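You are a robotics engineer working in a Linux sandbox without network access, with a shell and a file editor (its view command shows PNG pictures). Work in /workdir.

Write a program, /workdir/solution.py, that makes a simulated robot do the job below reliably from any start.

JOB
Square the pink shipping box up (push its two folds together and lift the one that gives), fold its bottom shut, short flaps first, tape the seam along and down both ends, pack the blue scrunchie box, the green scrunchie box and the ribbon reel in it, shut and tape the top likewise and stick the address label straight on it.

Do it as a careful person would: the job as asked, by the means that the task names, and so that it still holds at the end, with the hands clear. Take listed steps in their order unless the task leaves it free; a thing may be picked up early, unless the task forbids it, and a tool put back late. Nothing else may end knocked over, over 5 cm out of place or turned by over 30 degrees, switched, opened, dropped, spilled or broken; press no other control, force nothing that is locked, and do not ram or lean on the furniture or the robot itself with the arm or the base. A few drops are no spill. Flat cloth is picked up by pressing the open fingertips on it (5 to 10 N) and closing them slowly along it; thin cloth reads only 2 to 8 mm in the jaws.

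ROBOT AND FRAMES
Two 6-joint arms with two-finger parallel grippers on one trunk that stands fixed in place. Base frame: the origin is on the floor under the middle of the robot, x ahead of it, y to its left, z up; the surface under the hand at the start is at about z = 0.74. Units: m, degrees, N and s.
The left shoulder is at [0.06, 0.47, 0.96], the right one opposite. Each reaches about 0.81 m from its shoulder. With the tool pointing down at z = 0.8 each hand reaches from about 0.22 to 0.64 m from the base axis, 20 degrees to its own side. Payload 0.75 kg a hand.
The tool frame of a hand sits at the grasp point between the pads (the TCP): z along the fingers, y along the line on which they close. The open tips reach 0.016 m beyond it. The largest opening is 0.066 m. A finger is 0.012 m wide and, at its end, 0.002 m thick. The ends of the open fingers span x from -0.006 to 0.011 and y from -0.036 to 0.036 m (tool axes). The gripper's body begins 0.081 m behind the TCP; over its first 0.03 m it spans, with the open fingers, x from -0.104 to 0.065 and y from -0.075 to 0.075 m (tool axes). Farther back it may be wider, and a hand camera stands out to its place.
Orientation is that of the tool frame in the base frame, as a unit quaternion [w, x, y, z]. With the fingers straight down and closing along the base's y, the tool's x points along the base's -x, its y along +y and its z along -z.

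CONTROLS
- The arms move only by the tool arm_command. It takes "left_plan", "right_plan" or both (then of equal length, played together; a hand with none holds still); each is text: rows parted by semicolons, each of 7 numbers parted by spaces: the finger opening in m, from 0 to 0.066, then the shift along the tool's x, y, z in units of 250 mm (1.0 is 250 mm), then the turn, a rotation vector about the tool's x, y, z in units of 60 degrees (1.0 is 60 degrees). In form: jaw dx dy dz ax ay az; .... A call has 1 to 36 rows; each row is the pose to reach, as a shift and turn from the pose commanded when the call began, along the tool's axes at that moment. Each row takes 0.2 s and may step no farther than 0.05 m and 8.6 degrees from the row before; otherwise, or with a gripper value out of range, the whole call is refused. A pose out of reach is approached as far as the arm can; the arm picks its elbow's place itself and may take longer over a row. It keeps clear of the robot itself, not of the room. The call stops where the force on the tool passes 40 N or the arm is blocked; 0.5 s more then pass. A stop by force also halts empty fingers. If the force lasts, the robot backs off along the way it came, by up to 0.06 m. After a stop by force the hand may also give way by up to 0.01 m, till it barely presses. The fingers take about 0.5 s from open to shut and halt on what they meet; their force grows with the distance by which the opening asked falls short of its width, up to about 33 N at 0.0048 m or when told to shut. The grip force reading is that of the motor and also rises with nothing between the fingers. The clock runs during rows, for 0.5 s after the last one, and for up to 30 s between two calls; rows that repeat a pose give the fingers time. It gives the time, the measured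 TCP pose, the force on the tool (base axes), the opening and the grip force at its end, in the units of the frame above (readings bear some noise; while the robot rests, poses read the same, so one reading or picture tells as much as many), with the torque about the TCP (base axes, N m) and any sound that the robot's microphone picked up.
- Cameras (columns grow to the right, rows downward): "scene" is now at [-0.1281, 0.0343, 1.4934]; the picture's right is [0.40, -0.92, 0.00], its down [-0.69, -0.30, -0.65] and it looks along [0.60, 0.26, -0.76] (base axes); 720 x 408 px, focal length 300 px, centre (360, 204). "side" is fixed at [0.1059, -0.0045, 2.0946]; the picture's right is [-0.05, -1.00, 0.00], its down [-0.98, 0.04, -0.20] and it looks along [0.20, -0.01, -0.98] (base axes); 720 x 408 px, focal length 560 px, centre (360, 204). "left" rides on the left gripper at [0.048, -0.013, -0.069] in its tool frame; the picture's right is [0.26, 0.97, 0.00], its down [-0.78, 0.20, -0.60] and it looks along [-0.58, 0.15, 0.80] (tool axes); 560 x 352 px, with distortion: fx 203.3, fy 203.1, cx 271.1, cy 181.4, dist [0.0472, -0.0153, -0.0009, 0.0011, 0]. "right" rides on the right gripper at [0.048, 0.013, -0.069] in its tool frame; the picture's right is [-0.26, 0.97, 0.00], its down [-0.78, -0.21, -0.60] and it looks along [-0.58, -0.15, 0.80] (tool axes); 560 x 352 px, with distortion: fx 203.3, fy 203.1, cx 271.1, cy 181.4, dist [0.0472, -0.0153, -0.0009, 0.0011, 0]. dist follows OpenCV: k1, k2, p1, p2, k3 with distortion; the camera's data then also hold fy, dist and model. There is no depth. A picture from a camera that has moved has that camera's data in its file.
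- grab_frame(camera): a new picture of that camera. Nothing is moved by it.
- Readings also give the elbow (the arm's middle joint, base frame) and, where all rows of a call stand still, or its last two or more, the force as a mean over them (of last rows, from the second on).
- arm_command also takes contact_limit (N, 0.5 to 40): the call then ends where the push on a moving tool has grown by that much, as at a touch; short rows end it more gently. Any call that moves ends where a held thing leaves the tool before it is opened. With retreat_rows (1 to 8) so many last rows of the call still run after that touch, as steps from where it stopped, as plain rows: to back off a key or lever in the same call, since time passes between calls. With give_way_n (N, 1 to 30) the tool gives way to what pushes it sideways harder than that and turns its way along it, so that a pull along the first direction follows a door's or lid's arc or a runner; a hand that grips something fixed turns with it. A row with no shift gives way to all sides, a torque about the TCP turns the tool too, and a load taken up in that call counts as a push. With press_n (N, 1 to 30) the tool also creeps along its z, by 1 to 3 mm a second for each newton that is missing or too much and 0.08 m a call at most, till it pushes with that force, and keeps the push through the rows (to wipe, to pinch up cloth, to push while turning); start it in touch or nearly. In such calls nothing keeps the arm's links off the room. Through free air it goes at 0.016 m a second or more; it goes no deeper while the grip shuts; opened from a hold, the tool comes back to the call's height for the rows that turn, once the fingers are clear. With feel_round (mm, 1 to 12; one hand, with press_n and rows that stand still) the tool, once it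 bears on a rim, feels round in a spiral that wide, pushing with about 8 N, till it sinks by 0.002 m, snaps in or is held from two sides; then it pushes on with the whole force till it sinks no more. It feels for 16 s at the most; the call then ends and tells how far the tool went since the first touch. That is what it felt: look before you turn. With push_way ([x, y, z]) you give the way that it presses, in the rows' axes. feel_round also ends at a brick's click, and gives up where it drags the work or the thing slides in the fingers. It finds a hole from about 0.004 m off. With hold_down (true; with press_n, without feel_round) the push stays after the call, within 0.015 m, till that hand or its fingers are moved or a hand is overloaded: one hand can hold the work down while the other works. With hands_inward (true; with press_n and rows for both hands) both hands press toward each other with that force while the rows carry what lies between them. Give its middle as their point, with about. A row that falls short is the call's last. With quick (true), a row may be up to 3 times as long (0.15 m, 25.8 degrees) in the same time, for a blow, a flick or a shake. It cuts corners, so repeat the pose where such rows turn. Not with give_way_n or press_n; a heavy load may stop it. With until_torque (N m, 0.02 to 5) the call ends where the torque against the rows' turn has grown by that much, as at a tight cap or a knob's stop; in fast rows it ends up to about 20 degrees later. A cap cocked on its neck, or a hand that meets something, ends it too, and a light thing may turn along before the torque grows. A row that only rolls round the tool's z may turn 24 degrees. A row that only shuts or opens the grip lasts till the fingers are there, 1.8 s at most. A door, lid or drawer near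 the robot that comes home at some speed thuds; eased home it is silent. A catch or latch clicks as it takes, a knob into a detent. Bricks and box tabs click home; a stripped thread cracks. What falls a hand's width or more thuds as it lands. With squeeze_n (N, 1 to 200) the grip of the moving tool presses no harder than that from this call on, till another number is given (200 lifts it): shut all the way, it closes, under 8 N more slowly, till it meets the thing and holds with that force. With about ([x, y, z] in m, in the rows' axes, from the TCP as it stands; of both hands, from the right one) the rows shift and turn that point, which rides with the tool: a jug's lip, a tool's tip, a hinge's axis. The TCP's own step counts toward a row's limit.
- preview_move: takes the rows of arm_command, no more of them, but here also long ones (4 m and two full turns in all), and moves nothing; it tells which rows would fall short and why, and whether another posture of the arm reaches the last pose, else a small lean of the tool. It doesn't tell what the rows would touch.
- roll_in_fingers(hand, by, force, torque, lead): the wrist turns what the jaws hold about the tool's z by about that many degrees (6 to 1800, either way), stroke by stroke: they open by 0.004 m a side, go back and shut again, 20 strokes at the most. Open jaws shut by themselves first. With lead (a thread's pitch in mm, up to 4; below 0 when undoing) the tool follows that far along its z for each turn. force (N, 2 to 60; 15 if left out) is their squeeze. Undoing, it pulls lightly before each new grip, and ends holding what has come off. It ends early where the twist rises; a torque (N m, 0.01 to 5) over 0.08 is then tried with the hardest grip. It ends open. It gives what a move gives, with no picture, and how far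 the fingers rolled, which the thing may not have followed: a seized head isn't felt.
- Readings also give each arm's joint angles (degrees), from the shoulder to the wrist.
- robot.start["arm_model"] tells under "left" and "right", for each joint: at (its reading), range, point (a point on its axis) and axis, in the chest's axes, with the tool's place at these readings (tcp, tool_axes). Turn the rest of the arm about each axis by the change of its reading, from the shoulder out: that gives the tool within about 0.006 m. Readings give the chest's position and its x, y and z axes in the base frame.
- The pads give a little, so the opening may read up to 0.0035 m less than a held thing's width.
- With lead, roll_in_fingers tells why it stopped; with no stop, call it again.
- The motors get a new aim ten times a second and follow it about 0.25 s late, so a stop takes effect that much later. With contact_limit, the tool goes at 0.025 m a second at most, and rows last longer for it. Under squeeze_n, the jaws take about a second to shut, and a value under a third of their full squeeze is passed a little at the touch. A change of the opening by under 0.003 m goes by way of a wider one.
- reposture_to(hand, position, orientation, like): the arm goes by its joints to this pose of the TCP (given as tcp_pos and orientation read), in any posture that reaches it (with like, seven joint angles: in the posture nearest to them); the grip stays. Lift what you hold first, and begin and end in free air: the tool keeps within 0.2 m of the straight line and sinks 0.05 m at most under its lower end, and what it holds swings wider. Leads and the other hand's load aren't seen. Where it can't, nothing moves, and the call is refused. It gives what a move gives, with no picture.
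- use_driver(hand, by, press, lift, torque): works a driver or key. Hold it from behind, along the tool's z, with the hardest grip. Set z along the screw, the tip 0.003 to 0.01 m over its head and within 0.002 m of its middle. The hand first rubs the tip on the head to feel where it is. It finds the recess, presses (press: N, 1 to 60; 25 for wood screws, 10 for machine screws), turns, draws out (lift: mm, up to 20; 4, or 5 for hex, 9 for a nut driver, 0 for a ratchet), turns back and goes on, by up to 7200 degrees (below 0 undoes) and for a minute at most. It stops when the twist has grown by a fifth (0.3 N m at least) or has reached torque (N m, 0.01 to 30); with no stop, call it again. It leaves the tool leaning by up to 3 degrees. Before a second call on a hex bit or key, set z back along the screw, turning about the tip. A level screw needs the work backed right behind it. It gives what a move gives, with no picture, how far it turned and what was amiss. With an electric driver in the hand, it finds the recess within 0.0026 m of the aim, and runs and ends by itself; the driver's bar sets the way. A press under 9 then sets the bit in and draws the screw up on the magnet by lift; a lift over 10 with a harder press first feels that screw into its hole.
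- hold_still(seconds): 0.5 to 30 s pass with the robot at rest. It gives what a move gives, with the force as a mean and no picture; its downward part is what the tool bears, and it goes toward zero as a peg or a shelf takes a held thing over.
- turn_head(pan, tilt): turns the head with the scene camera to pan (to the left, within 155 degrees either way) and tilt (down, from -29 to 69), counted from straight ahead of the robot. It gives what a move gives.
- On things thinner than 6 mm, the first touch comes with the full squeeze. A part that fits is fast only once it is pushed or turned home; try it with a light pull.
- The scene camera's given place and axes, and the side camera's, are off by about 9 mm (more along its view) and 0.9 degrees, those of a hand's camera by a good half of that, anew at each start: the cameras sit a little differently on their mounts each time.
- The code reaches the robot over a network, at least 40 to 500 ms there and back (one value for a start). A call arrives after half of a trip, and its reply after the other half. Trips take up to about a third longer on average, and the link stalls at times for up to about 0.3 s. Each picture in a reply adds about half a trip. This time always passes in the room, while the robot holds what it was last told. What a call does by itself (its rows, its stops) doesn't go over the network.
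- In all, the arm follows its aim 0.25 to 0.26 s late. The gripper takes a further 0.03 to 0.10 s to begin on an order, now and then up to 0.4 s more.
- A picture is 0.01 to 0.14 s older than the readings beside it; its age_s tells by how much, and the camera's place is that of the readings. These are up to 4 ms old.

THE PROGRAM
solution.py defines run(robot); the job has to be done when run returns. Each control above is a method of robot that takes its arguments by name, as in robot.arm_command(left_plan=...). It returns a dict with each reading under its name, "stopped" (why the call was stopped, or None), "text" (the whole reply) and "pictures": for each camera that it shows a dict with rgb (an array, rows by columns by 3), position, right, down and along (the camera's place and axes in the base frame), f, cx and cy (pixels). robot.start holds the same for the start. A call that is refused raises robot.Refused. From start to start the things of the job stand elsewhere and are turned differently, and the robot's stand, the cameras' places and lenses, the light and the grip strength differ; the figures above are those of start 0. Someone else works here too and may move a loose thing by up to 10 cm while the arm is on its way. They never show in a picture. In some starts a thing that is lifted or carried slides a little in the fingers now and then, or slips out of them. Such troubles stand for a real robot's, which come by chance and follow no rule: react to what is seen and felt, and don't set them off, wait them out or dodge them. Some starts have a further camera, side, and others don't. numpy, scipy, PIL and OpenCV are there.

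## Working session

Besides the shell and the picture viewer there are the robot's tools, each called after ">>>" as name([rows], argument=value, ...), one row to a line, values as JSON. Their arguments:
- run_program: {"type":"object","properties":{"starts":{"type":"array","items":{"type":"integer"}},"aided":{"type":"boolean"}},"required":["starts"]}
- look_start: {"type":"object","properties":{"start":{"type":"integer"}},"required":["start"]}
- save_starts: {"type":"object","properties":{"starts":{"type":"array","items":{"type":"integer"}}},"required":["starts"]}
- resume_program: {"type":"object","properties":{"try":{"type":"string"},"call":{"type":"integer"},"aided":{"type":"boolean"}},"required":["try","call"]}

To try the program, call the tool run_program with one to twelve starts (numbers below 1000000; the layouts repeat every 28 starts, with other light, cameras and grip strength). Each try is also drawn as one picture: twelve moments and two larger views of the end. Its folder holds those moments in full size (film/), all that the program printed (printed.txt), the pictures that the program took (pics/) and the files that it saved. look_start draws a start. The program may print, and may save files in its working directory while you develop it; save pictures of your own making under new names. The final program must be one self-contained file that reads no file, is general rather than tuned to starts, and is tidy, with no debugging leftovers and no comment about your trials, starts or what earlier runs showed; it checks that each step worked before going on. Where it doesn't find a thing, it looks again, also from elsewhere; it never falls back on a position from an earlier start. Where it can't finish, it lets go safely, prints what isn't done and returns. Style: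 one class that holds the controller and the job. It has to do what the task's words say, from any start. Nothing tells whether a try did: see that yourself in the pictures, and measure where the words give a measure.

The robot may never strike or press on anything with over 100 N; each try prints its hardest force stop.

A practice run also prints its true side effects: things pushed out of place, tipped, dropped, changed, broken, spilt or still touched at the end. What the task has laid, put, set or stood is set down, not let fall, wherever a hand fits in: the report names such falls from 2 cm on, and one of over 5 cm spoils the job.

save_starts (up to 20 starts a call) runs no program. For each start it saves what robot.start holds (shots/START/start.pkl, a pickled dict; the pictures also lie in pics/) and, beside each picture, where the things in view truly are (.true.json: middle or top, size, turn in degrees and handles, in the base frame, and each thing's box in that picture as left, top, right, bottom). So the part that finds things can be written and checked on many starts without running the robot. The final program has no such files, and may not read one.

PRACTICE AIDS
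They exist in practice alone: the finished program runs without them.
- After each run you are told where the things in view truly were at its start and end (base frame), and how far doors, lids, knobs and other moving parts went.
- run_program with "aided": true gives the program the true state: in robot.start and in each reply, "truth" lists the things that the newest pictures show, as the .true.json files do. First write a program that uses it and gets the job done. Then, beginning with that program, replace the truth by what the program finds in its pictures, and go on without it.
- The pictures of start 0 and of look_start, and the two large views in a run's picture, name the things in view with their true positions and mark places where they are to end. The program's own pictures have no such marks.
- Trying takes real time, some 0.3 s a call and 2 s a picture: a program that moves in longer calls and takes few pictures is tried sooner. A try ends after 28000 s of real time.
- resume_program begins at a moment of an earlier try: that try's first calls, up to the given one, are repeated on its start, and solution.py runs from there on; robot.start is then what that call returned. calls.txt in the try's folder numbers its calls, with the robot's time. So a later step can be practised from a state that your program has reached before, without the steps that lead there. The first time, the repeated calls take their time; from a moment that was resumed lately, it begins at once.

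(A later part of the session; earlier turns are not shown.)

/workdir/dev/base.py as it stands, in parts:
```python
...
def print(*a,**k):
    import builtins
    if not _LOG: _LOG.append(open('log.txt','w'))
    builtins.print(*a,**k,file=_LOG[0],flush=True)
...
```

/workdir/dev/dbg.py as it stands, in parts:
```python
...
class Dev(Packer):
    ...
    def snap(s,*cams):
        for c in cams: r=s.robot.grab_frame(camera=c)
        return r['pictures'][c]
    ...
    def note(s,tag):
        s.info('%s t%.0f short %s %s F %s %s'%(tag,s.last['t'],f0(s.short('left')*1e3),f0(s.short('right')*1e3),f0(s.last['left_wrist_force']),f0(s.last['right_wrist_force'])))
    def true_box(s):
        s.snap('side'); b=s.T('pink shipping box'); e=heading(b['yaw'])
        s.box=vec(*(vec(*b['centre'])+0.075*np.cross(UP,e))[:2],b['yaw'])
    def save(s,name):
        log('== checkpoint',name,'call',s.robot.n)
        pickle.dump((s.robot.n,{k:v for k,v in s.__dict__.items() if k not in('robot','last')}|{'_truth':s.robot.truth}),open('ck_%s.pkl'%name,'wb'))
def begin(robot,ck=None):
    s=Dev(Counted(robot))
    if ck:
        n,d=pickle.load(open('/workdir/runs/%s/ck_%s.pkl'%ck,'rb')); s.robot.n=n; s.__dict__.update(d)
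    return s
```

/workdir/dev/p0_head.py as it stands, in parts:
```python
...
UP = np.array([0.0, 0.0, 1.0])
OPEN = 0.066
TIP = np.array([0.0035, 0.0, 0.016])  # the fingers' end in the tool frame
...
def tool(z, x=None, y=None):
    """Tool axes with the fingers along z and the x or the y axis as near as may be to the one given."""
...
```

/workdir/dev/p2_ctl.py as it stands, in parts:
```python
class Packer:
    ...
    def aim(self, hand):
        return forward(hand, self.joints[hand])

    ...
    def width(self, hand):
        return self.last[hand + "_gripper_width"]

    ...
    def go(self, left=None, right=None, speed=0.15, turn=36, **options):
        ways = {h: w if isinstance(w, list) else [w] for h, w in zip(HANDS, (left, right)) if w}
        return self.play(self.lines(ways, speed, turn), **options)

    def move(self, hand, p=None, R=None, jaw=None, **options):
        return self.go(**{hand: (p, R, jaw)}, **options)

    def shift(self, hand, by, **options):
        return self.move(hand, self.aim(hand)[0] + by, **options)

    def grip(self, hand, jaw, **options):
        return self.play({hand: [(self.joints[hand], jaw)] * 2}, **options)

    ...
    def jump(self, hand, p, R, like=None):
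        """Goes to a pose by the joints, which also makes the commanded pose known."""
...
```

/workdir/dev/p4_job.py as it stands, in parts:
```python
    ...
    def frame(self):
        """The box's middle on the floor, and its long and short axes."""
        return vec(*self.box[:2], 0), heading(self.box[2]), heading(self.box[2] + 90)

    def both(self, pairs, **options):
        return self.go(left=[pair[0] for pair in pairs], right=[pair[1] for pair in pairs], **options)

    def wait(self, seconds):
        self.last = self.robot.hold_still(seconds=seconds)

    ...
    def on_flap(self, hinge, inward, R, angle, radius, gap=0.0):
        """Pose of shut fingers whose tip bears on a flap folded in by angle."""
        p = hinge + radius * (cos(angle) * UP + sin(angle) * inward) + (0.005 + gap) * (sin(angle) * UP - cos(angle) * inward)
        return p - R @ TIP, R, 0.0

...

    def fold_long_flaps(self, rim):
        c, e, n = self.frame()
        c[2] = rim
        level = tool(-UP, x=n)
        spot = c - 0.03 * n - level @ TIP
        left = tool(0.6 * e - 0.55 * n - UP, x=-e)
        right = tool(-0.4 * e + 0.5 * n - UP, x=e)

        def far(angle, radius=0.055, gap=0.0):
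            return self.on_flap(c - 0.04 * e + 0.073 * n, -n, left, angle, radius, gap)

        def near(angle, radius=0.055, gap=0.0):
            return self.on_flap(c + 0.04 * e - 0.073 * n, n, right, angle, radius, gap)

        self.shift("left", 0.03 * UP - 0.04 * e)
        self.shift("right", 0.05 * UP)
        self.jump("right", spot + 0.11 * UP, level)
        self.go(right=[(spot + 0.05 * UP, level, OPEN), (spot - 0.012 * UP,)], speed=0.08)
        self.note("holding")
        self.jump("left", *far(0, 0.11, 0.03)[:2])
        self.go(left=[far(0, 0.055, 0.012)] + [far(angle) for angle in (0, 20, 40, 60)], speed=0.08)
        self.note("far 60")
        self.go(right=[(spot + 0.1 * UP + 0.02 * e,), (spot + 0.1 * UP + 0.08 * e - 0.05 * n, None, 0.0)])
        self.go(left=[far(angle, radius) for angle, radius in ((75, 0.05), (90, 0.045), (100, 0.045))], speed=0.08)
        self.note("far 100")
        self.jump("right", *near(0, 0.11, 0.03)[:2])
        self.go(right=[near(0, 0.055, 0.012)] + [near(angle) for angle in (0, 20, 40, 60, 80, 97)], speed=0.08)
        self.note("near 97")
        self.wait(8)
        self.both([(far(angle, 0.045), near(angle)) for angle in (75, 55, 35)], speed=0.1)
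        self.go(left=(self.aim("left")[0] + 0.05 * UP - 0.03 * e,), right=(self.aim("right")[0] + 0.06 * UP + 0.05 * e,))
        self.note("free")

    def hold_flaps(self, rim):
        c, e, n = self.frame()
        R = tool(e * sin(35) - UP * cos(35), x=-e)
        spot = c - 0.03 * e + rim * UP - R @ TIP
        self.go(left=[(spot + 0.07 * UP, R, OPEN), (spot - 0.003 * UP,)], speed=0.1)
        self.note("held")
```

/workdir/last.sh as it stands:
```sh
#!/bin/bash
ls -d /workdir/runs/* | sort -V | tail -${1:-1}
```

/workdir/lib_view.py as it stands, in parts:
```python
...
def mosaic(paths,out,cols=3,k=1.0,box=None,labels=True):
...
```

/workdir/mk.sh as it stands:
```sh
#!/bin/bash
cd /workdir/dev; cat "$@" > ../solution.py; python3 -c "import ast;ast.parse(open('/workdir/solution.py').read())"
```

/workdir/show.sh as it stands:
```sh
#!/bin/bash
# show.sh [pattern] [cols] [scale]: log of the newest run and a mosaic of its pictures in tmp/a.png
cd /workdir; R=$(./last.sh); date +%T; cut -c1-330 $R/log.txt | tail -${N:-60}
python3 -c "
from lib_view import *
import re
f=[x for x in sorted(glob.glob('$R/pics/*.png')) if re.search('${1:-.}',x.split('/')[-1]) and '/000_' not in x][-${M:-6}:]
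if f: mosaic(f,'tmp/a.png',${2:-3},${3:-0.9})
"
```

>>> resume_program(try="024_start3", call=65, aided=true)

```text
start 3: the program crashed; ended at 137 s after 18 calls; force stops 0; side effects: order box left bottom is still touched; order box back bottom is still touched; order box right bottom is still touched; picture: runs/032_start3/film.png
truly, at the start (base frame, m): pink shipping box middle [0.402, 0.024, 0.742], turned -85.0 degrees; scrunchie box middle [0.341, 0.204, 0.757], turned -80.0 degrees; pink shipping box inside top [0.36, 0.02, 0.818], turned -85.0 degrees; scrunchie box middle [0.426, 0.267, 0.757], turned -85.0 degrees; ribbon reel middle [0.524, 0.184, 0.753], turned -153.0 degrees; address label middle [0.596, 0.204, 0.816], turned -77.0 degrees; pink shipping box left bottom flap middle [0.317, 0.047, 0.748], turned to 0.0 degrees (shut 90.0, open 0.0); pink shipping box front bottom flap middle [0.316, 0.017, 0.742], turned to 0.0 degrees (shut 90.0, open 0.0); pink shipping box back bottom flap middle [0.328, -0.133, 0.751], turned to 0.0 degrees (shut 90.0, open 0.0); pink shipping box left wall middle [0.399, 0.054, 0.748], turned to 2.0 degrees (shut 90.0, open 0.0); pink shipping box back wall middle [0.414, -0.126, 0.751], turned to 178.0 degrees (shut 90.0, open 0.0); pink shipping box left top flap middle [0.481, 0.06, 0.748], turned to 0.0 degrees (shut 90.0, open 0.0); pink shipping box front top flap middle [0.488, 0.031, 0.742], turned to 0.0 degrees (shut 90.0, open 0.0); pink shipping box back top flap middle [0.5, -0.119, 0.751], turned to 0.0 degrees (shut 90.0, open 0.0); label feeder middle [0.647, 0.216, 0.777], turned -77.0 degrees; yellow rag middle [0.543, 0.608, 0.863], its own corners [[0.454, 0.68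, 0.863], [0.472, 0.523, 0.863], [0.628, 0.538, 0.866], [0.611, 0.694, 0.863]], 100% lying open
truly, at the end (base frame, m): pink shipping box middle [0.285, -0.168, 0.864], turned -38.0 degrees; scrunchie box middle [0.338, 0.217, 0.757], turned -80.0 degrees; pink shipping box inside top [0.332, -0.107, 0.906], turned -38.0 degrees; scrunchie box middle [0.426, 0.267, 0.757], turned -85.0 degrees; ribbon reel middle [0.524, 0.184, 0.753], turned -153.0 degrees; address label middle [0.596, 0.204, 0.816], turned -77.0 degrees; pink shipping box back bottom flap middle [0.382, -0.051, 0.95], turned to 3.1 degrees (shut 90.0, open 0.0); pink shipping box left bottom flap middle [0.278, -0.067, 0.9], turned to 102.5 degrees (shut 90.0, open 0.0); pink shipping box right bottom flap middle [0.39, -0.15, 0.914], turned to 81.6 degrees (shut 90.0, open 0.0); pink shipping box back wall middle [0.383, -0.05, 0.864], turned to 92.2 degrees (shut 90.0, open 0.0); pink shipping box front bottom flap middle [0.285, -0.168, 0.95], turned to -0.3 degrees (shut 90.0, open 0.0); pink shipping box left wall middle [0.25, -0.043, 0.864], turned to 87.8 degrees (shut 90.0, open 0.0); pink shipping box right wall middle [0.419, -0.174, 0.864], turned to 87.8 degrees (shut 90.0, open 0.0); pink shipping box back top flap middle [0.384, -0.049, 0.778], turned to -1.4 degrees (shut 90.0, open 0.0); pink shipping box front top flap middle [0.286, -0.167, 0.778], turned to 1.9 degrees (shut 90.0, open 0.0); pink shipping box left top flap middle [0.249, -0.043, 0.782], turned to -0.7 degrees (shut 90.0, open 0.0)
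truly, parts that move: pink shipping box left bottom flap turns from 90 (shut) to 0 (open) degrees: 0 at the start, -0.3 to 125.4 on the way, 102.5 at the end; pink shipping box front bottom flap turns from 90 (shut) to 0 (open) degrees: 0 at the start, -0.3 to 0.4 on the way, -0.3 at the end; pink shipping box back bottom flap turns from 90 (shut) to 0 (open) degrees: 0 at the start, -0.7 to 3.1 on the way, 3.1 at the end; pink shipping box left wall turns from 90 (shut) to 0 (open) degrees: 2 at the start, 2 to 135 on the way, 87.8 at the end; pink shipping box back wall turns from 90 (shut) to 0 (open) degrees: 178 at the start, 45 to 178 on the way, 92.2 at the end; pink shipping box left top flap turns from 90 (shut) to 0 (open) degrees: 0 at the start, -0.7 to 0 on the way, -0.7 at the end; pink shipping box front top flap turns from 90 (shut) to 0 (open) degrees: 0 at the start, 0 to 1.9 on the way, 1.9 at the end; pink shipping box back top flap turns from 90 (shut) to 0 (open) degrees: 0 at the start, -1.4 to 1.1 on the way, -1.4 at the end
Traceback (most recent call last):
  File "solution.py", line 448, in run
    s.fold_long_flaps(0.912); s.snap('scene','side'); s.save('c')
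    ~~~~~~~~~~~~~~~~~^^^^^^^
  File "solution.py", line 365, in fold_long_flaps
    self.go(right=[(spot + 0.1 * UP + 0.02 * e,), (spot + 0.1 * UP + 0.08 * e - 0.05 * n, None, 0.0)])
    ~~~~~~~^^^^^^^^^^^^^^^^^^^^^^^^^^^^^^^^^^^^^^^^^^^^^^^^^^^^^^^^^^^^^^^^^^^^^^^^^^^^^^^^^^^^^^^^^^^
  File "solution.py", line 265, in go
    return self.play(self.lines(ways, speed, turn), **options)
                     ~~~~~~~~~~^^^^^^^^^^^^^^^^^^^
  File "solution.py", line 258, in lines
    q[hand] = self.reach(hand, *blend(now[hand], goal[hand], i / steps), q[hand])
              ~~~~~~~~~~^^^^^^^^^^^^^^^^^^^^^^^^^^^^^^^^^^^^^^^^^^^^^^^^^^^^^^^^^
  File "solution.py", line 197, in reach
    raise Failed(f"the {hand} hand cannot reach {np.round(p, 3)}")
<run_path>.Failed: the right hand cannot reach [ 0.348 -0.188  1.028]
```

```bash
cd /workdir && M=7 ./show.sh 'scene|left' 3 0.9 | sed 's/tilt 90//'
```

```text
12:39:32
    square t104 short [-1 -0 1] [0 0 -2] F [-7 15 -6] [0 -1 -6] BOX [0.300 -0.124 0.864] yaw -47.0  Bb=-0.6 Fb=-0.3 Lb=-0.2 Rb=1.4 Bt=-1 Lt=-0.7 Rt=-1.3 Lw=87.7
== checkpoint a call 72
    short t123 short [4 1 3] [0 -1 1] F [5 -12 2] [-0 1 -5] BOX [0.300 -0.125 0.864] yaw -47.0  Bb=-0.6 Fb=-0.3 Lb=75.4 Rb=74.6 Bt=-0.3 Ft=0.7 Rt=-1.3 Lw=88.1
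== checkpoint b call 77
    holding t131 short [3 2 3] [-2 1 2] F [3 -7 1] [1 3 7] BOX [0.300 -0.126 0.864] yaw -46.0  Bb=-0.6 Fb=-0.3 Lb=98.9 Rb=94.4 Bt=-0.3 Ft=0.7 Lt=-0.7 Lw=87.9
    far 60 t137 short [5 4 3] [-2 1 -0] F [3 0 6] [-0 1 5] BOX [0.285 -0.168 0.864] yaw -38.0  Bb=3.1 Fb=-0.3 Lb=102.5 Rb=81.6 Bt=-1.4 Ft=1.9 Lt=-0.7 Lw=87.8
```

View /workdir/tmp/a.png

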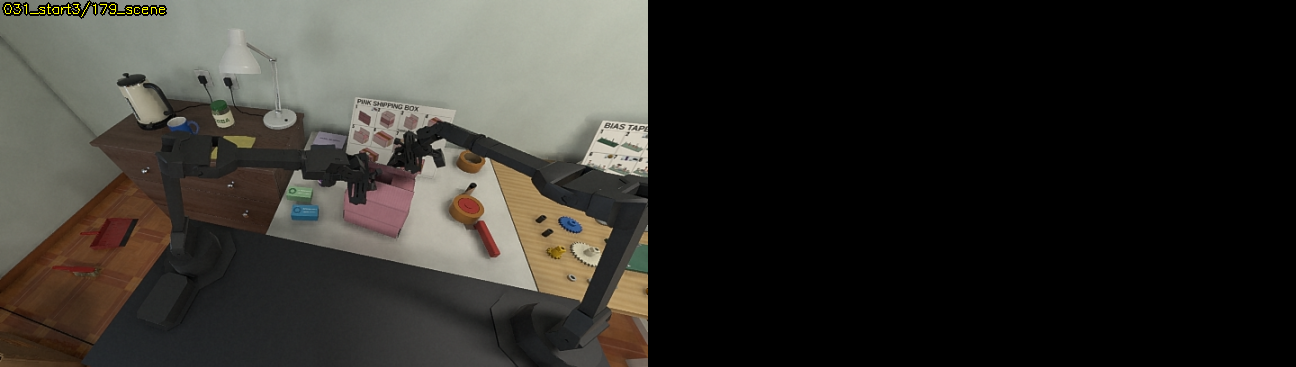

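```bash
cd /workdir && ls runs/032_start3/film; tail -12 runs/032_start3/calls.txt | cut -c1-160; python3 -c "
from lib_view import *
f=sorted(glob.glob('runs/032_start3/film/*.png'))[-4:]
print(cv2.imread(f[0]).shape); mosaic(f,'tmp/a.png',2,1.0)"
```

```text
00_76s.png
01_82s.png
02_88s.png
03_88s.png
04_95s.png
05_101s.png
06_107s.png
07_120s.png
08_129s.png
09_129s.png
10_137s.png
11_137s.png
72 104.2 s grab_frame
73 106.6 s arm_command
74 109.0 s arm_command
75 119.8 s hold_still
76 121.5 s arm_command
77 123.0 s arm_command
78 124.2 s arm_command
79 125.6 s arm_command
80 128.7 s reposture_to
81 131.1 s arm_command
82 133.7 s reposture_to
83 136.7 s arm_command
(400, 640, 3)
```

View /workdir/tmp/a.png

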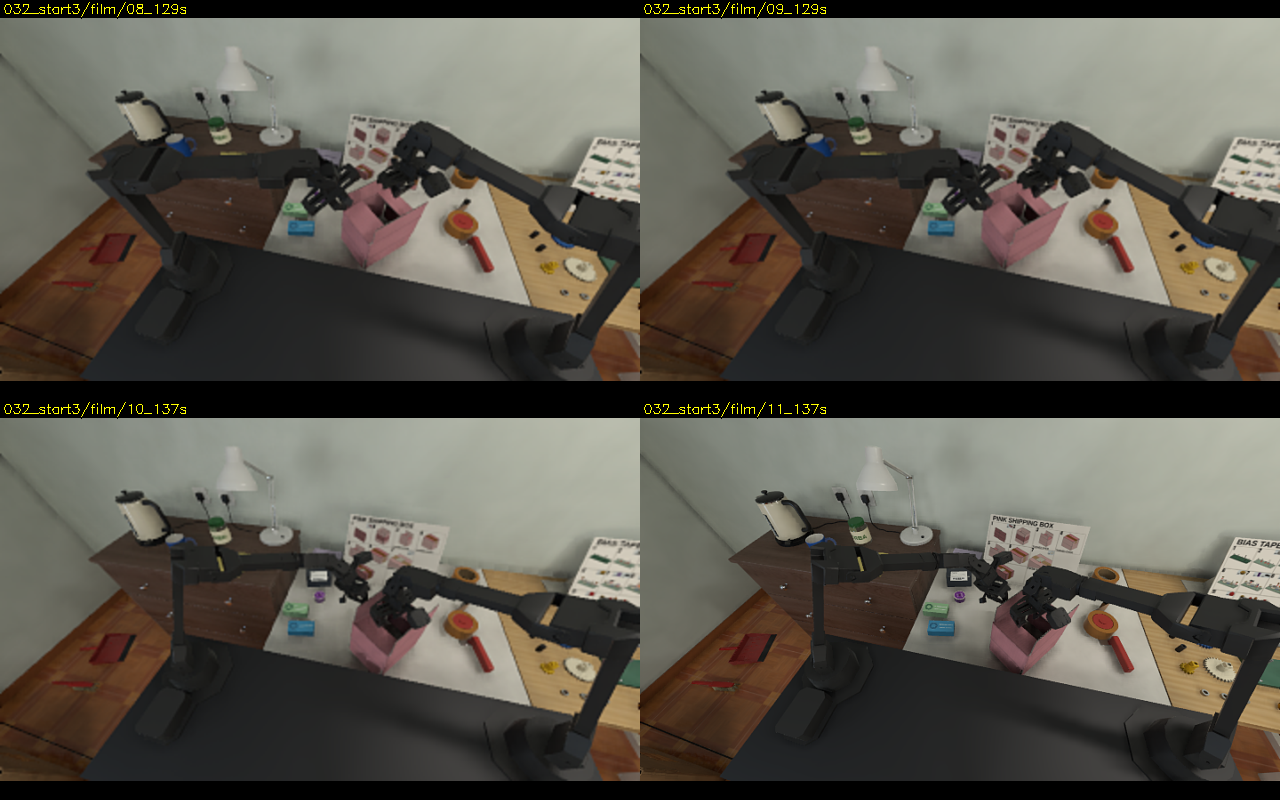

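```bash
cd /workdir/dev && cat > e15.py <<'E'
def run(robot):
    s=begin(robot,('032_start3','b')); s.verbose=False; self=s
    s.snap('side')
    c, e, n = self.frame(); c[2] = 0.912
    level = tool(-UP, x=n)
    spot = c - 0.03 * n - level @ TIP
    left = tool(0.6 * e - 0.55 * n - UP, x=-e)
    def far(angle, radius=0.06, gap=0.0):
        return self.on_flap(c - 0.02 * e + 0.073 * n, -n, left, angle, radius, gap)
    self.shift("left", 0.03 * UP - 0.04 * e)
    self.shift("right", 0.05 * UP)
    self.jump("right", spot + 0.11 * UP, level)
    self.go(right=[(spot + 0.05 * UP, level, OPEN), (spot - 0.012 * UP,)], speed=0.08)
    self.note("holding")
    self.jump("left", *far(0, 0.11, 0.03)[:2]); s.note('jumped')
    self.go(left=far(0, 0.06, 0.012)); s.note('ready'); s.snap('left','right','scene','side')
    for a in(0,5,10,20):
        self.go(left=far(a),speed=0.04); s.note('far %d'%a)
    s.snap('right','scene','side')
E
../mk.sh p0_head.py p2_ctl.py p4_job.py dbg.py e15.py; python3 dry.py 032_start3 b 2>&1 | grep -v '^    ' | tail -8
```

```text
dry ok, t 12
```

>>> resume_program(try="032_start3", call=77, aided=true)

```text
start 3: the program ran to its end; ended at 143 s after 18 calls; force stops 0; side effects: order box left bottom is still touched; order box back bottom is still touched; order box right bottom is still touched; picture: runs/033_start3/film.png
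truly, at the start (base frame, m): pink shipping box middle [0.402, 0.024, 0.742], turned -85.0 degrees; scrunchie box middle [0.341, 0.204, 0.757], turned -80.0 degrees; pink shipping box inside top [0.36, 0.02, 0.818], turned -85.0 degrees; scrunchie box middle [0.426, 0.267, 0.757], turned -85.0 degrees; ribbon reel middle [0.524, 0.184, 0.753], turned -153.0 degrees; address label middle [0.596, 0.204, 0.816], turned -77.0 degrees; pink shipping box left bottom flap middle [0.317, 0.047, 0.748], turned to 0.0 degrees (shut 90.0, open 0.0); pink shipping box front bottom flap middle [0.316, 0.017, 0.742], turned to 0.0 degrees (shut 90.0, open 0.0); pink shipping box back bottom flap middle [0.328, -0.133, 0.751], turned to 0.0 degrees (shut 90.0, open 0.0); pink shipping box left wall middle [0.399, 0.054, 0.748], turned to 2.0 degrees (shut 90.0, open 0.0); pink shipping box back wall middle [0.414, -0.126, 0.751], turned to 178.0 degrees (shut 90.0, open 0.0); pink shipping box left top flap middle [0.481, 0.06, 0.748], turned to 0.0 degrees (shut 90.0, open 0.0); pink shipping box front top flap middle [0.488, 0.031, 0.742], turned to 0.0 degrees (shut 90.0, open 0.0); pink shipping box back top flap middle [0.5, -0.119, 0.751], turned to 0.0 degrees (shut 90.0, open 0.0); label feeder middle [0.647, 0.216, 0.777], turned -77.0 degrees; yellow rag middle [0.543, 0.608, 0.863], its own corners [[0.454, 0.68, 0.863], [0.472, 0.523, 0.863], [0.628, 0.538, 0.866], [0.611, 0.694, 0.863]], 100% lying open
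truly, at the end (base frame, m): pink shipping box middle [0.294, -0.139, 0.864], turned -44.0 degrees; scrunchie box middle [0.338, 0.217, 0.757], turned -80.0 degrees; pink shipping box inside top [0.348, -0.084, 0.906], turned -44.0 degrees; scrunchie box middle [0.426, 0.267, 0.757], turned -85.0 degrees; ribbon reel middle [0.524, 0.184, 0.753], turned -153.0 degrees; address label middle [0.596, 0.204, 0.816], turned -77.0 degrees; pink shipping box back bottom flap middle [0.403, -0.037, 0.951], turned to 5.4 degrees (shut 90.0, open 0.0); pink shipping box left bottom flap middle [0.299, -0.039, 0.9], turned to 102.5 degrees (shut 90.0, open 0.0); pink shipping box front bottom flap middle [0.294, -0.139, 0.95], turned to -0.3 degrees (shut 90.0, open 0.0); pink shipping box right bottom flap middle [0.4, -0.133, 0.908], turned to 90.8 degrees (shut 90.0, open 0.0); pink shipping box left wall middle [0.274, -0.012, 0.864], turned to 87.4 degrees (shut 90.0, open 0.0); pink shipping box back wall middle [0.406, -0.034, 0.865], turned to 92.6 degrees (shut 90.0, open 0.0); pink shipping box right wall middle [0.427, -0.161, 0.864], turned to 87.4 degrees (shut 90.0, open 0.0); pink shipping box front top flap middle [0.296, -0.138, 0.778], turned to 2.5 degrees (shut 90.0, open 0.0); pink shipping box left top flap middle [0.274, -0.011, 0.782], turned to -0.7 degrees (shut 90.0, open 0.0); pink shipping box back top flap middle [0.407, -0.033, 0.778], turned to -0.3 degrees (shut 90.0, open 0.0)
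truly, parts that move: pink shipping box left bottom flap turns from 90 (shut) to 0 (open) degrees: 0 at the start, -0.2 to 125.4 on the way, 102.5 at the end; pink shipping box front bottom flap turns from 90 (shut) to 0 (open) degrees: 0 at the start, -0.3 to 0 on the way, -0.3 at the end; pink shipping box back bottom flap turns from 90 (shut) to 0 (open) degrees: 0 at the start, -0.7 to 5.4 on the way, 5.4 at the end; pink shipping box left wall turns from 90 (shut) to 0 (open) degrees: 2 at the start, 2 to 135 on the way, 87.4 at the end; pink shipping box back wall turns from 90 (shut) to 0 (open) degrees: 178 at the start, 45 to 178 on the way, 92.6 at the end; pink shipping box left top flap turns from 90 (shut) to 0 (open) degrees: 0 at the start, -0.7 to 0 on the way, -0.7 at the end; pink shipping box front top flap turns from 90 (shut) to 0 (open) degrees: 0 at the start, 0 to 2.5 on the way, 2.5 at the end; pink shipping box back top flap turns from 90 (shut) to 0 (open) degrees: 0 at the start, -1.1 to 0.6 on the way, -0.3 at the end
```

```bash
cd /workdir && M=7 ./show.sh . 3 0.9 | sed 's/tilt 90//'
```

```text
12:43:12
    holding t131 short [3 2 3] [-1 1 2] F [3 -8 0] [2 4 7] BOX [0.301 -0.127 0.864] yaw -46.0  Bb=-0.6 Fb=-0.3 Lb=99.1 Rb=93 Bt=-0.3 Ft=0.7 Lt=-0.7 Lw=88.1
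    jumped t134 short [1 0 1] [-2 1 1] F [-12 9 -4] [1 2 7] BOX [0.301 -0.127 0.864] yaw -46.0  Bb=-0.6 Fb=-0.3 Lb=100 Rb=93.6 Bt=-0.3 Ft=0.8 Lt=-0.7 Lw=88
    ready t135 short [0 -0 2] [-2 1 1] F [1 -1 5] [1 1 6] BOX [0.301 -0.127 0.864] yaw -46.0  Bb=-0.6 Fb=-0.3 Lb=100.3 Rb=93.8 Bt=-0.3 Ft=1 Lt=-0.7 Lw=88
    far 0 t138 short [3 3 -2] [-2 1 -0] F [4 -1 -0] [-0 0 5] BOX [0.301 -0.128 0.864] yaw -46.0  Bb=0.7 Fb=-0.3 Lb=100.9 Rb=94.1 Bt=-0.3 Ft=1.1 Lt=-0.7 Lw=87.9
    far 5 t139 short [6 3 -1] [-2 1 -0] F [11 -8 2] [-1 -1 5] BOX [0.300 -0.128 0.864] yaw -46.0  Bb=2.7 Fb=-0.3 Lb=101.3 Rb=94 Bt=-0.3 Ft=1.2 Lt=-0.7 Lw=87.6
    far 10 t140 short [5 4 -2] [-2 0 -1] F [7 -4 0] [-2 -1 4] BOX [0.299 -0.131 0.864] yaw -46.0  Bb=4.4 Fb=-0.3 Lb=101.6 Rb=93.1 Bt=-0.3 Ft=1.5 Lt=-0.7 Lw=87.4
    far 20 t141 short [7 4 -0] [-3 1 -1] F [8 -4 3] [-2 -0 4] BOX [0.295 -0.138 0.864] yaw -44.0  Bb=5.4 Fb=-0.3 Lb=102.4 Rb=90.7 Bt=-0.3 Ft=2.2 Lt=-0.7 Lw=87.4
```

View /workdir/tmp/a.png

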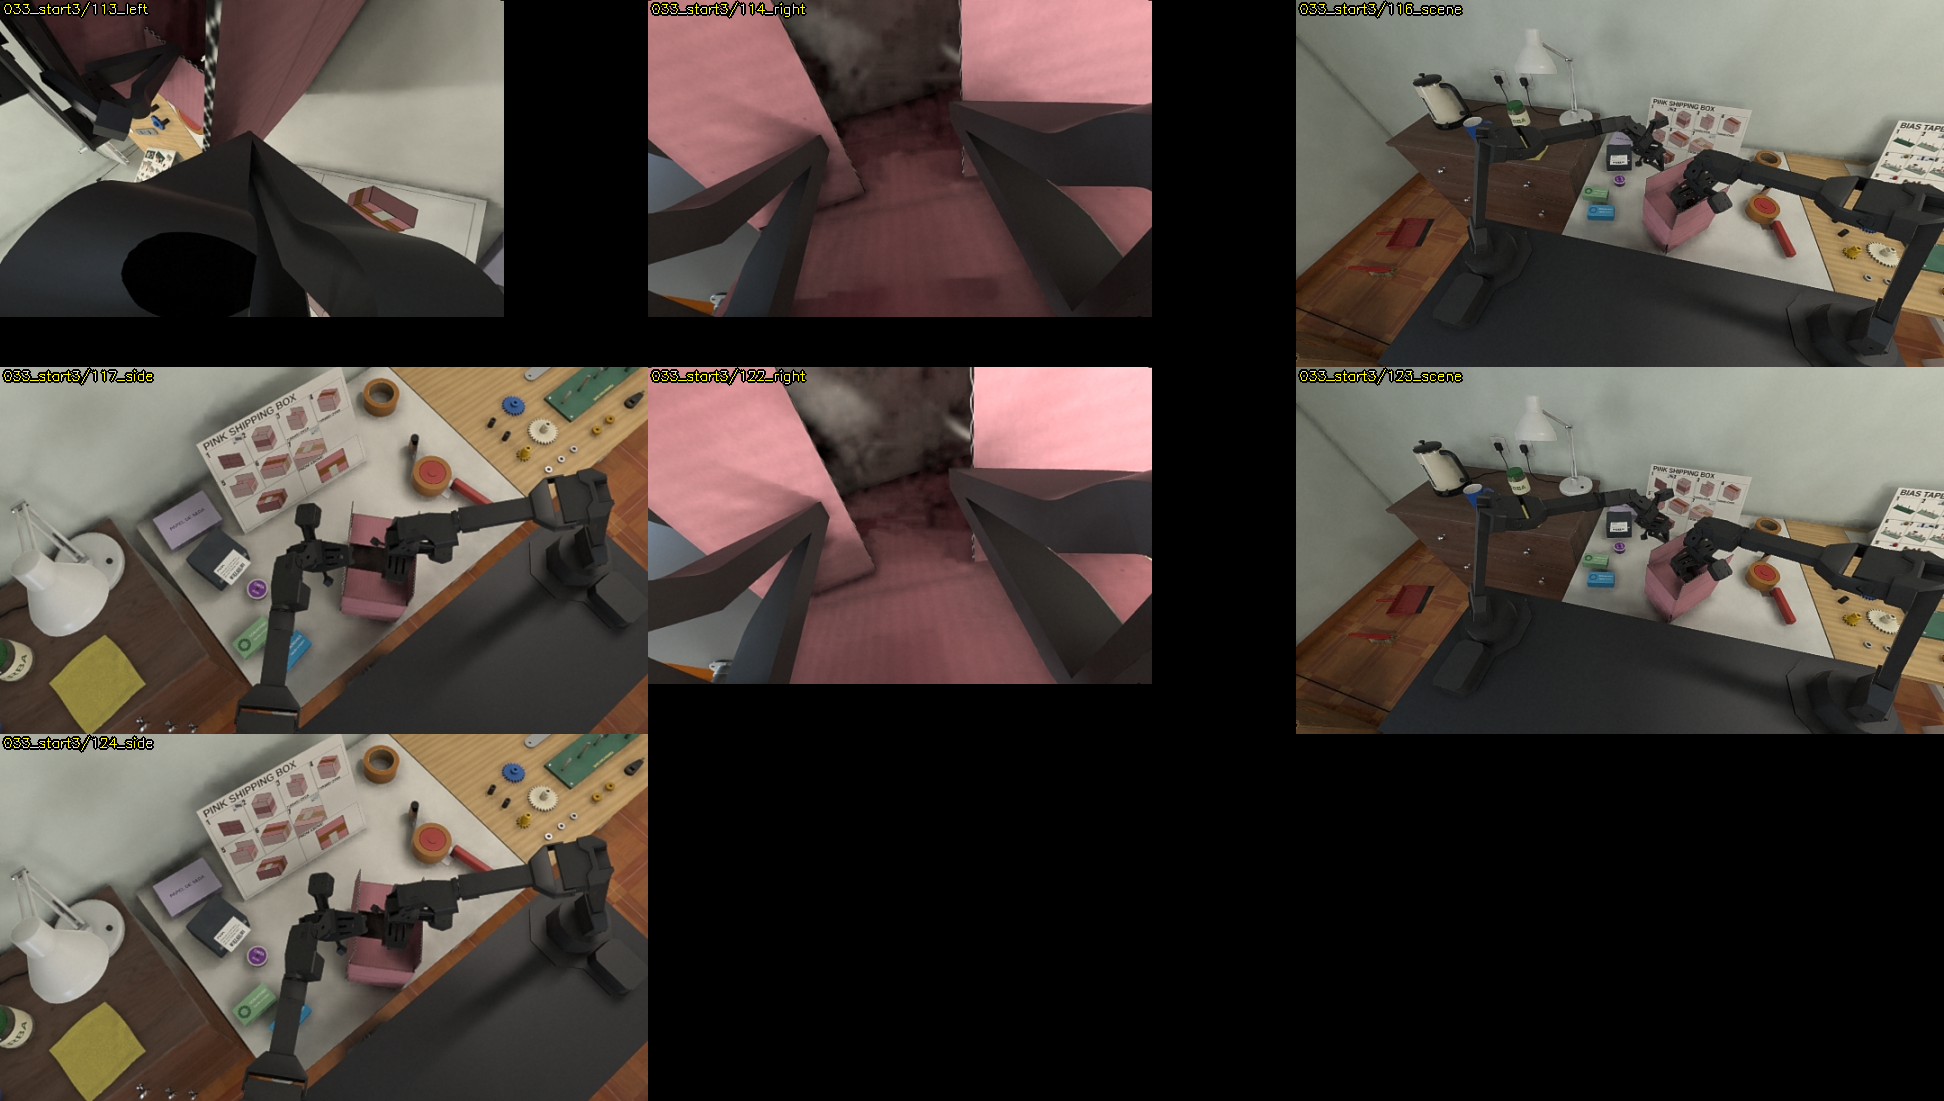

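```bash
cd /workdir/dev
python3 - <<'E'
s=open('p4_job.py').read()
i=s.index("    def fold_long_flaps"); j=s.index("    def hold_flaps")
s=s[:i]+'''    def fold_long_flaps(self, rim):
        c, e, n = self.frame()
        c[2] = rim
        level = tool(-UP, x=n)
        spot = c - 0.025 * n - level @ TIP
        left = tool(0.6 * e - 0.55 * n - UP, x=-e)
        right = tool(-0.4 * e + 0.5 * n - UP, x=e)

        def far(angle, radius=0.06, gap=0.0):
            return self.on_flap(c - 0.025 * e + 0.073 * n, -n, left, angle, radius, gap)

        def near(angle, radius=0.06, gap=0.0):
            return self.on_flap(c + 0.025 * e - 0.073 * n, n, right, angle, radius, gap)

        self.shift("left", 0.03 * UP - 0.04 * e)
        self.shift("right", 0.05 * UP)
        self.jump("right", spot + 0.11 * UP, level)
        self.go(right=[(spot + 0.05 * UP, level, 0.03), (spot + 0.002 * UP,)], speed=0.08)
        self.grip("right", OPEN)
        self.note("spread %.1f" % (1e3 * self.width("right")))
        self.move("right", spot - 0.022 * UP, speed=0.05)
        self.note("holding %.1f" % (1e3 * self.width("right")))
        self.jump("left", *far(0, 0.11, 0.03)[:2])
        self.go(left=[far(0, 0.06, 0.012)] + [far(angle) for angle in (0, 15, 30)], speed=0.08)
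        self.note("far 30")
        self.go(left=[far(angle) for angle in (45, 65)], speed=0.08)
        self.note("far 65")
        self.grip("right", 0.02)
        self.go(right=[(spot + 0.1 * UP + 0.02 * e,), (spot + 0.1 * UP + 0.06 * e - 0.03 * n, None, 0.0)])
        self.note("left alone")
        self.go(left=[far(angle, radius) for angle, radius in ((80, 0.055), (92, 0.05))] + [far(92, 0.05, -0.012)], speed=0.08)
        self.note("far 100")
        self.jump("right", *near(0, 0.11, 0.03)[:2])
        self.go(right=[near(0, 0.06, 0.012)] + [near(angle) for angle in (0, 20, 40, 60)], speed=0.08)
        self.note("near 60")
        self.go(right=[near(80), near(92), near(92, gap=-0.008)], speed=0.08)
        self.note("near 97")
        self.wait(8)
        self.both([(far(angle, 0.05), near(angle)) for angle in (75, 55, 35)], speed=0.1)
        self.go(left=(self.aim("left")[0] + 0.05 * UP - 0.03 * e,), right=(self.aim("right")[0] + 0.06 * UP + 0.05 * e,))
        self.note("free")

'''+s[j:]
open('p4_job.py','w').write(s)
E
cat > e14.py <<'E'
def run(robot):
    s=begin(robot,('032_start3','b')); s.verbose=False
    s.snap('side')
    s.fold_long_flaps(0.912); s.snap('scene','side'); s.save('c')
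    if 'DRY' not in os.environ: s.true_box()
    s.hold_flaps(0.912); s.snap('scene','left','side'); s.save('d')
E
../mk.sh p0_head.py p2_ctl.py p4_job.py dbg.py e14.py; python3 dry.py 032_start3 b 2>&1 | grep -v '^    ' | tail -8
```

```text
Traceback (most recent call last):
  File "/workdir/dev/dry.py", line 30, in <module>
  File "../solution.py", line 452, in run
  File "../solution.py", line 371, in fold_long_flaps
  File "../solution.py", line 265, in go
  File "../solution.py", line 258, in lines
  File "../solution.py", line 197, in reach
<run_path>.Failed: the right hand cannot reach [ 0.353 -0.157  1.028]
```

```bash
cd /workdir/dev && python3 - <<'E'
s=open('p4_job.py').read()
s=s.replace("self.go(right=[(spot + 0.1 * UP + 0.02 * e,), (spot + 0.1 * UP + 0.06 * e - 0.03 * n, None, 0.0)])","self.go(right=[(spot + 0.1 * UP,), (spot + 0.11 * UP + 0.02 * e - 0.05 * n, tool(-UP, x=n + 0.5 * e), 0.0)])")
open('p4_job.py','w').write(s)
E
../mk.sh p0_head.py p2_ctl.py p4_job.py dbg.py e14.py; python3 dry.py 032_start3 b 2>&1 | grep -v '^    ' | tail -8;  grep -c . ../tmp/log.txt
```

```text
dry ok, t 28
30
```

```bash
cd /workdir && ls dev && cat mk.sh show.sh
```

```text
base.py
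calfit.py
calfit2.py
calfit3.py
dbg.py
dry.py
e1.py
e10.py
e11.py
e12.py
e13.py
e14.py
e15.py
e2.py
e3.py
e4.py
e5.py
e6.py
e7.py
e8.py
e9.py
geo.py
handview.py
layouts.py
p0_head.py
p2_ctl.py
p4_job.py
t1.py
t2.py
tc.py
#!/bin/bash
cd /workdir/dev; cat "$@" > ../solution.py; python3 -c "import ast;ast.parse(open('/workdir/solution.py').read())"
#!/bin/bash
# show.sh [pattern] [cols] [scale]: log of the newest run and a mosaic of its pictures in tmp/a.png
cd /workdir; R=$(./last.sh); date +%T; cut -c1-330 $R/log.txt | tail -${N:-60}
python3 -c "
from lib_view import *
import re
f=[x for x in sorted(glob.glob('$R/pics/*.png')) if re.search('${1:-.}',x.split('/')[-1]) and '/000_' not in x][-${M:-6}:]
if f: mosaic(f,'tmp/a.png',${2:-3},${3:-0.9})
"
```

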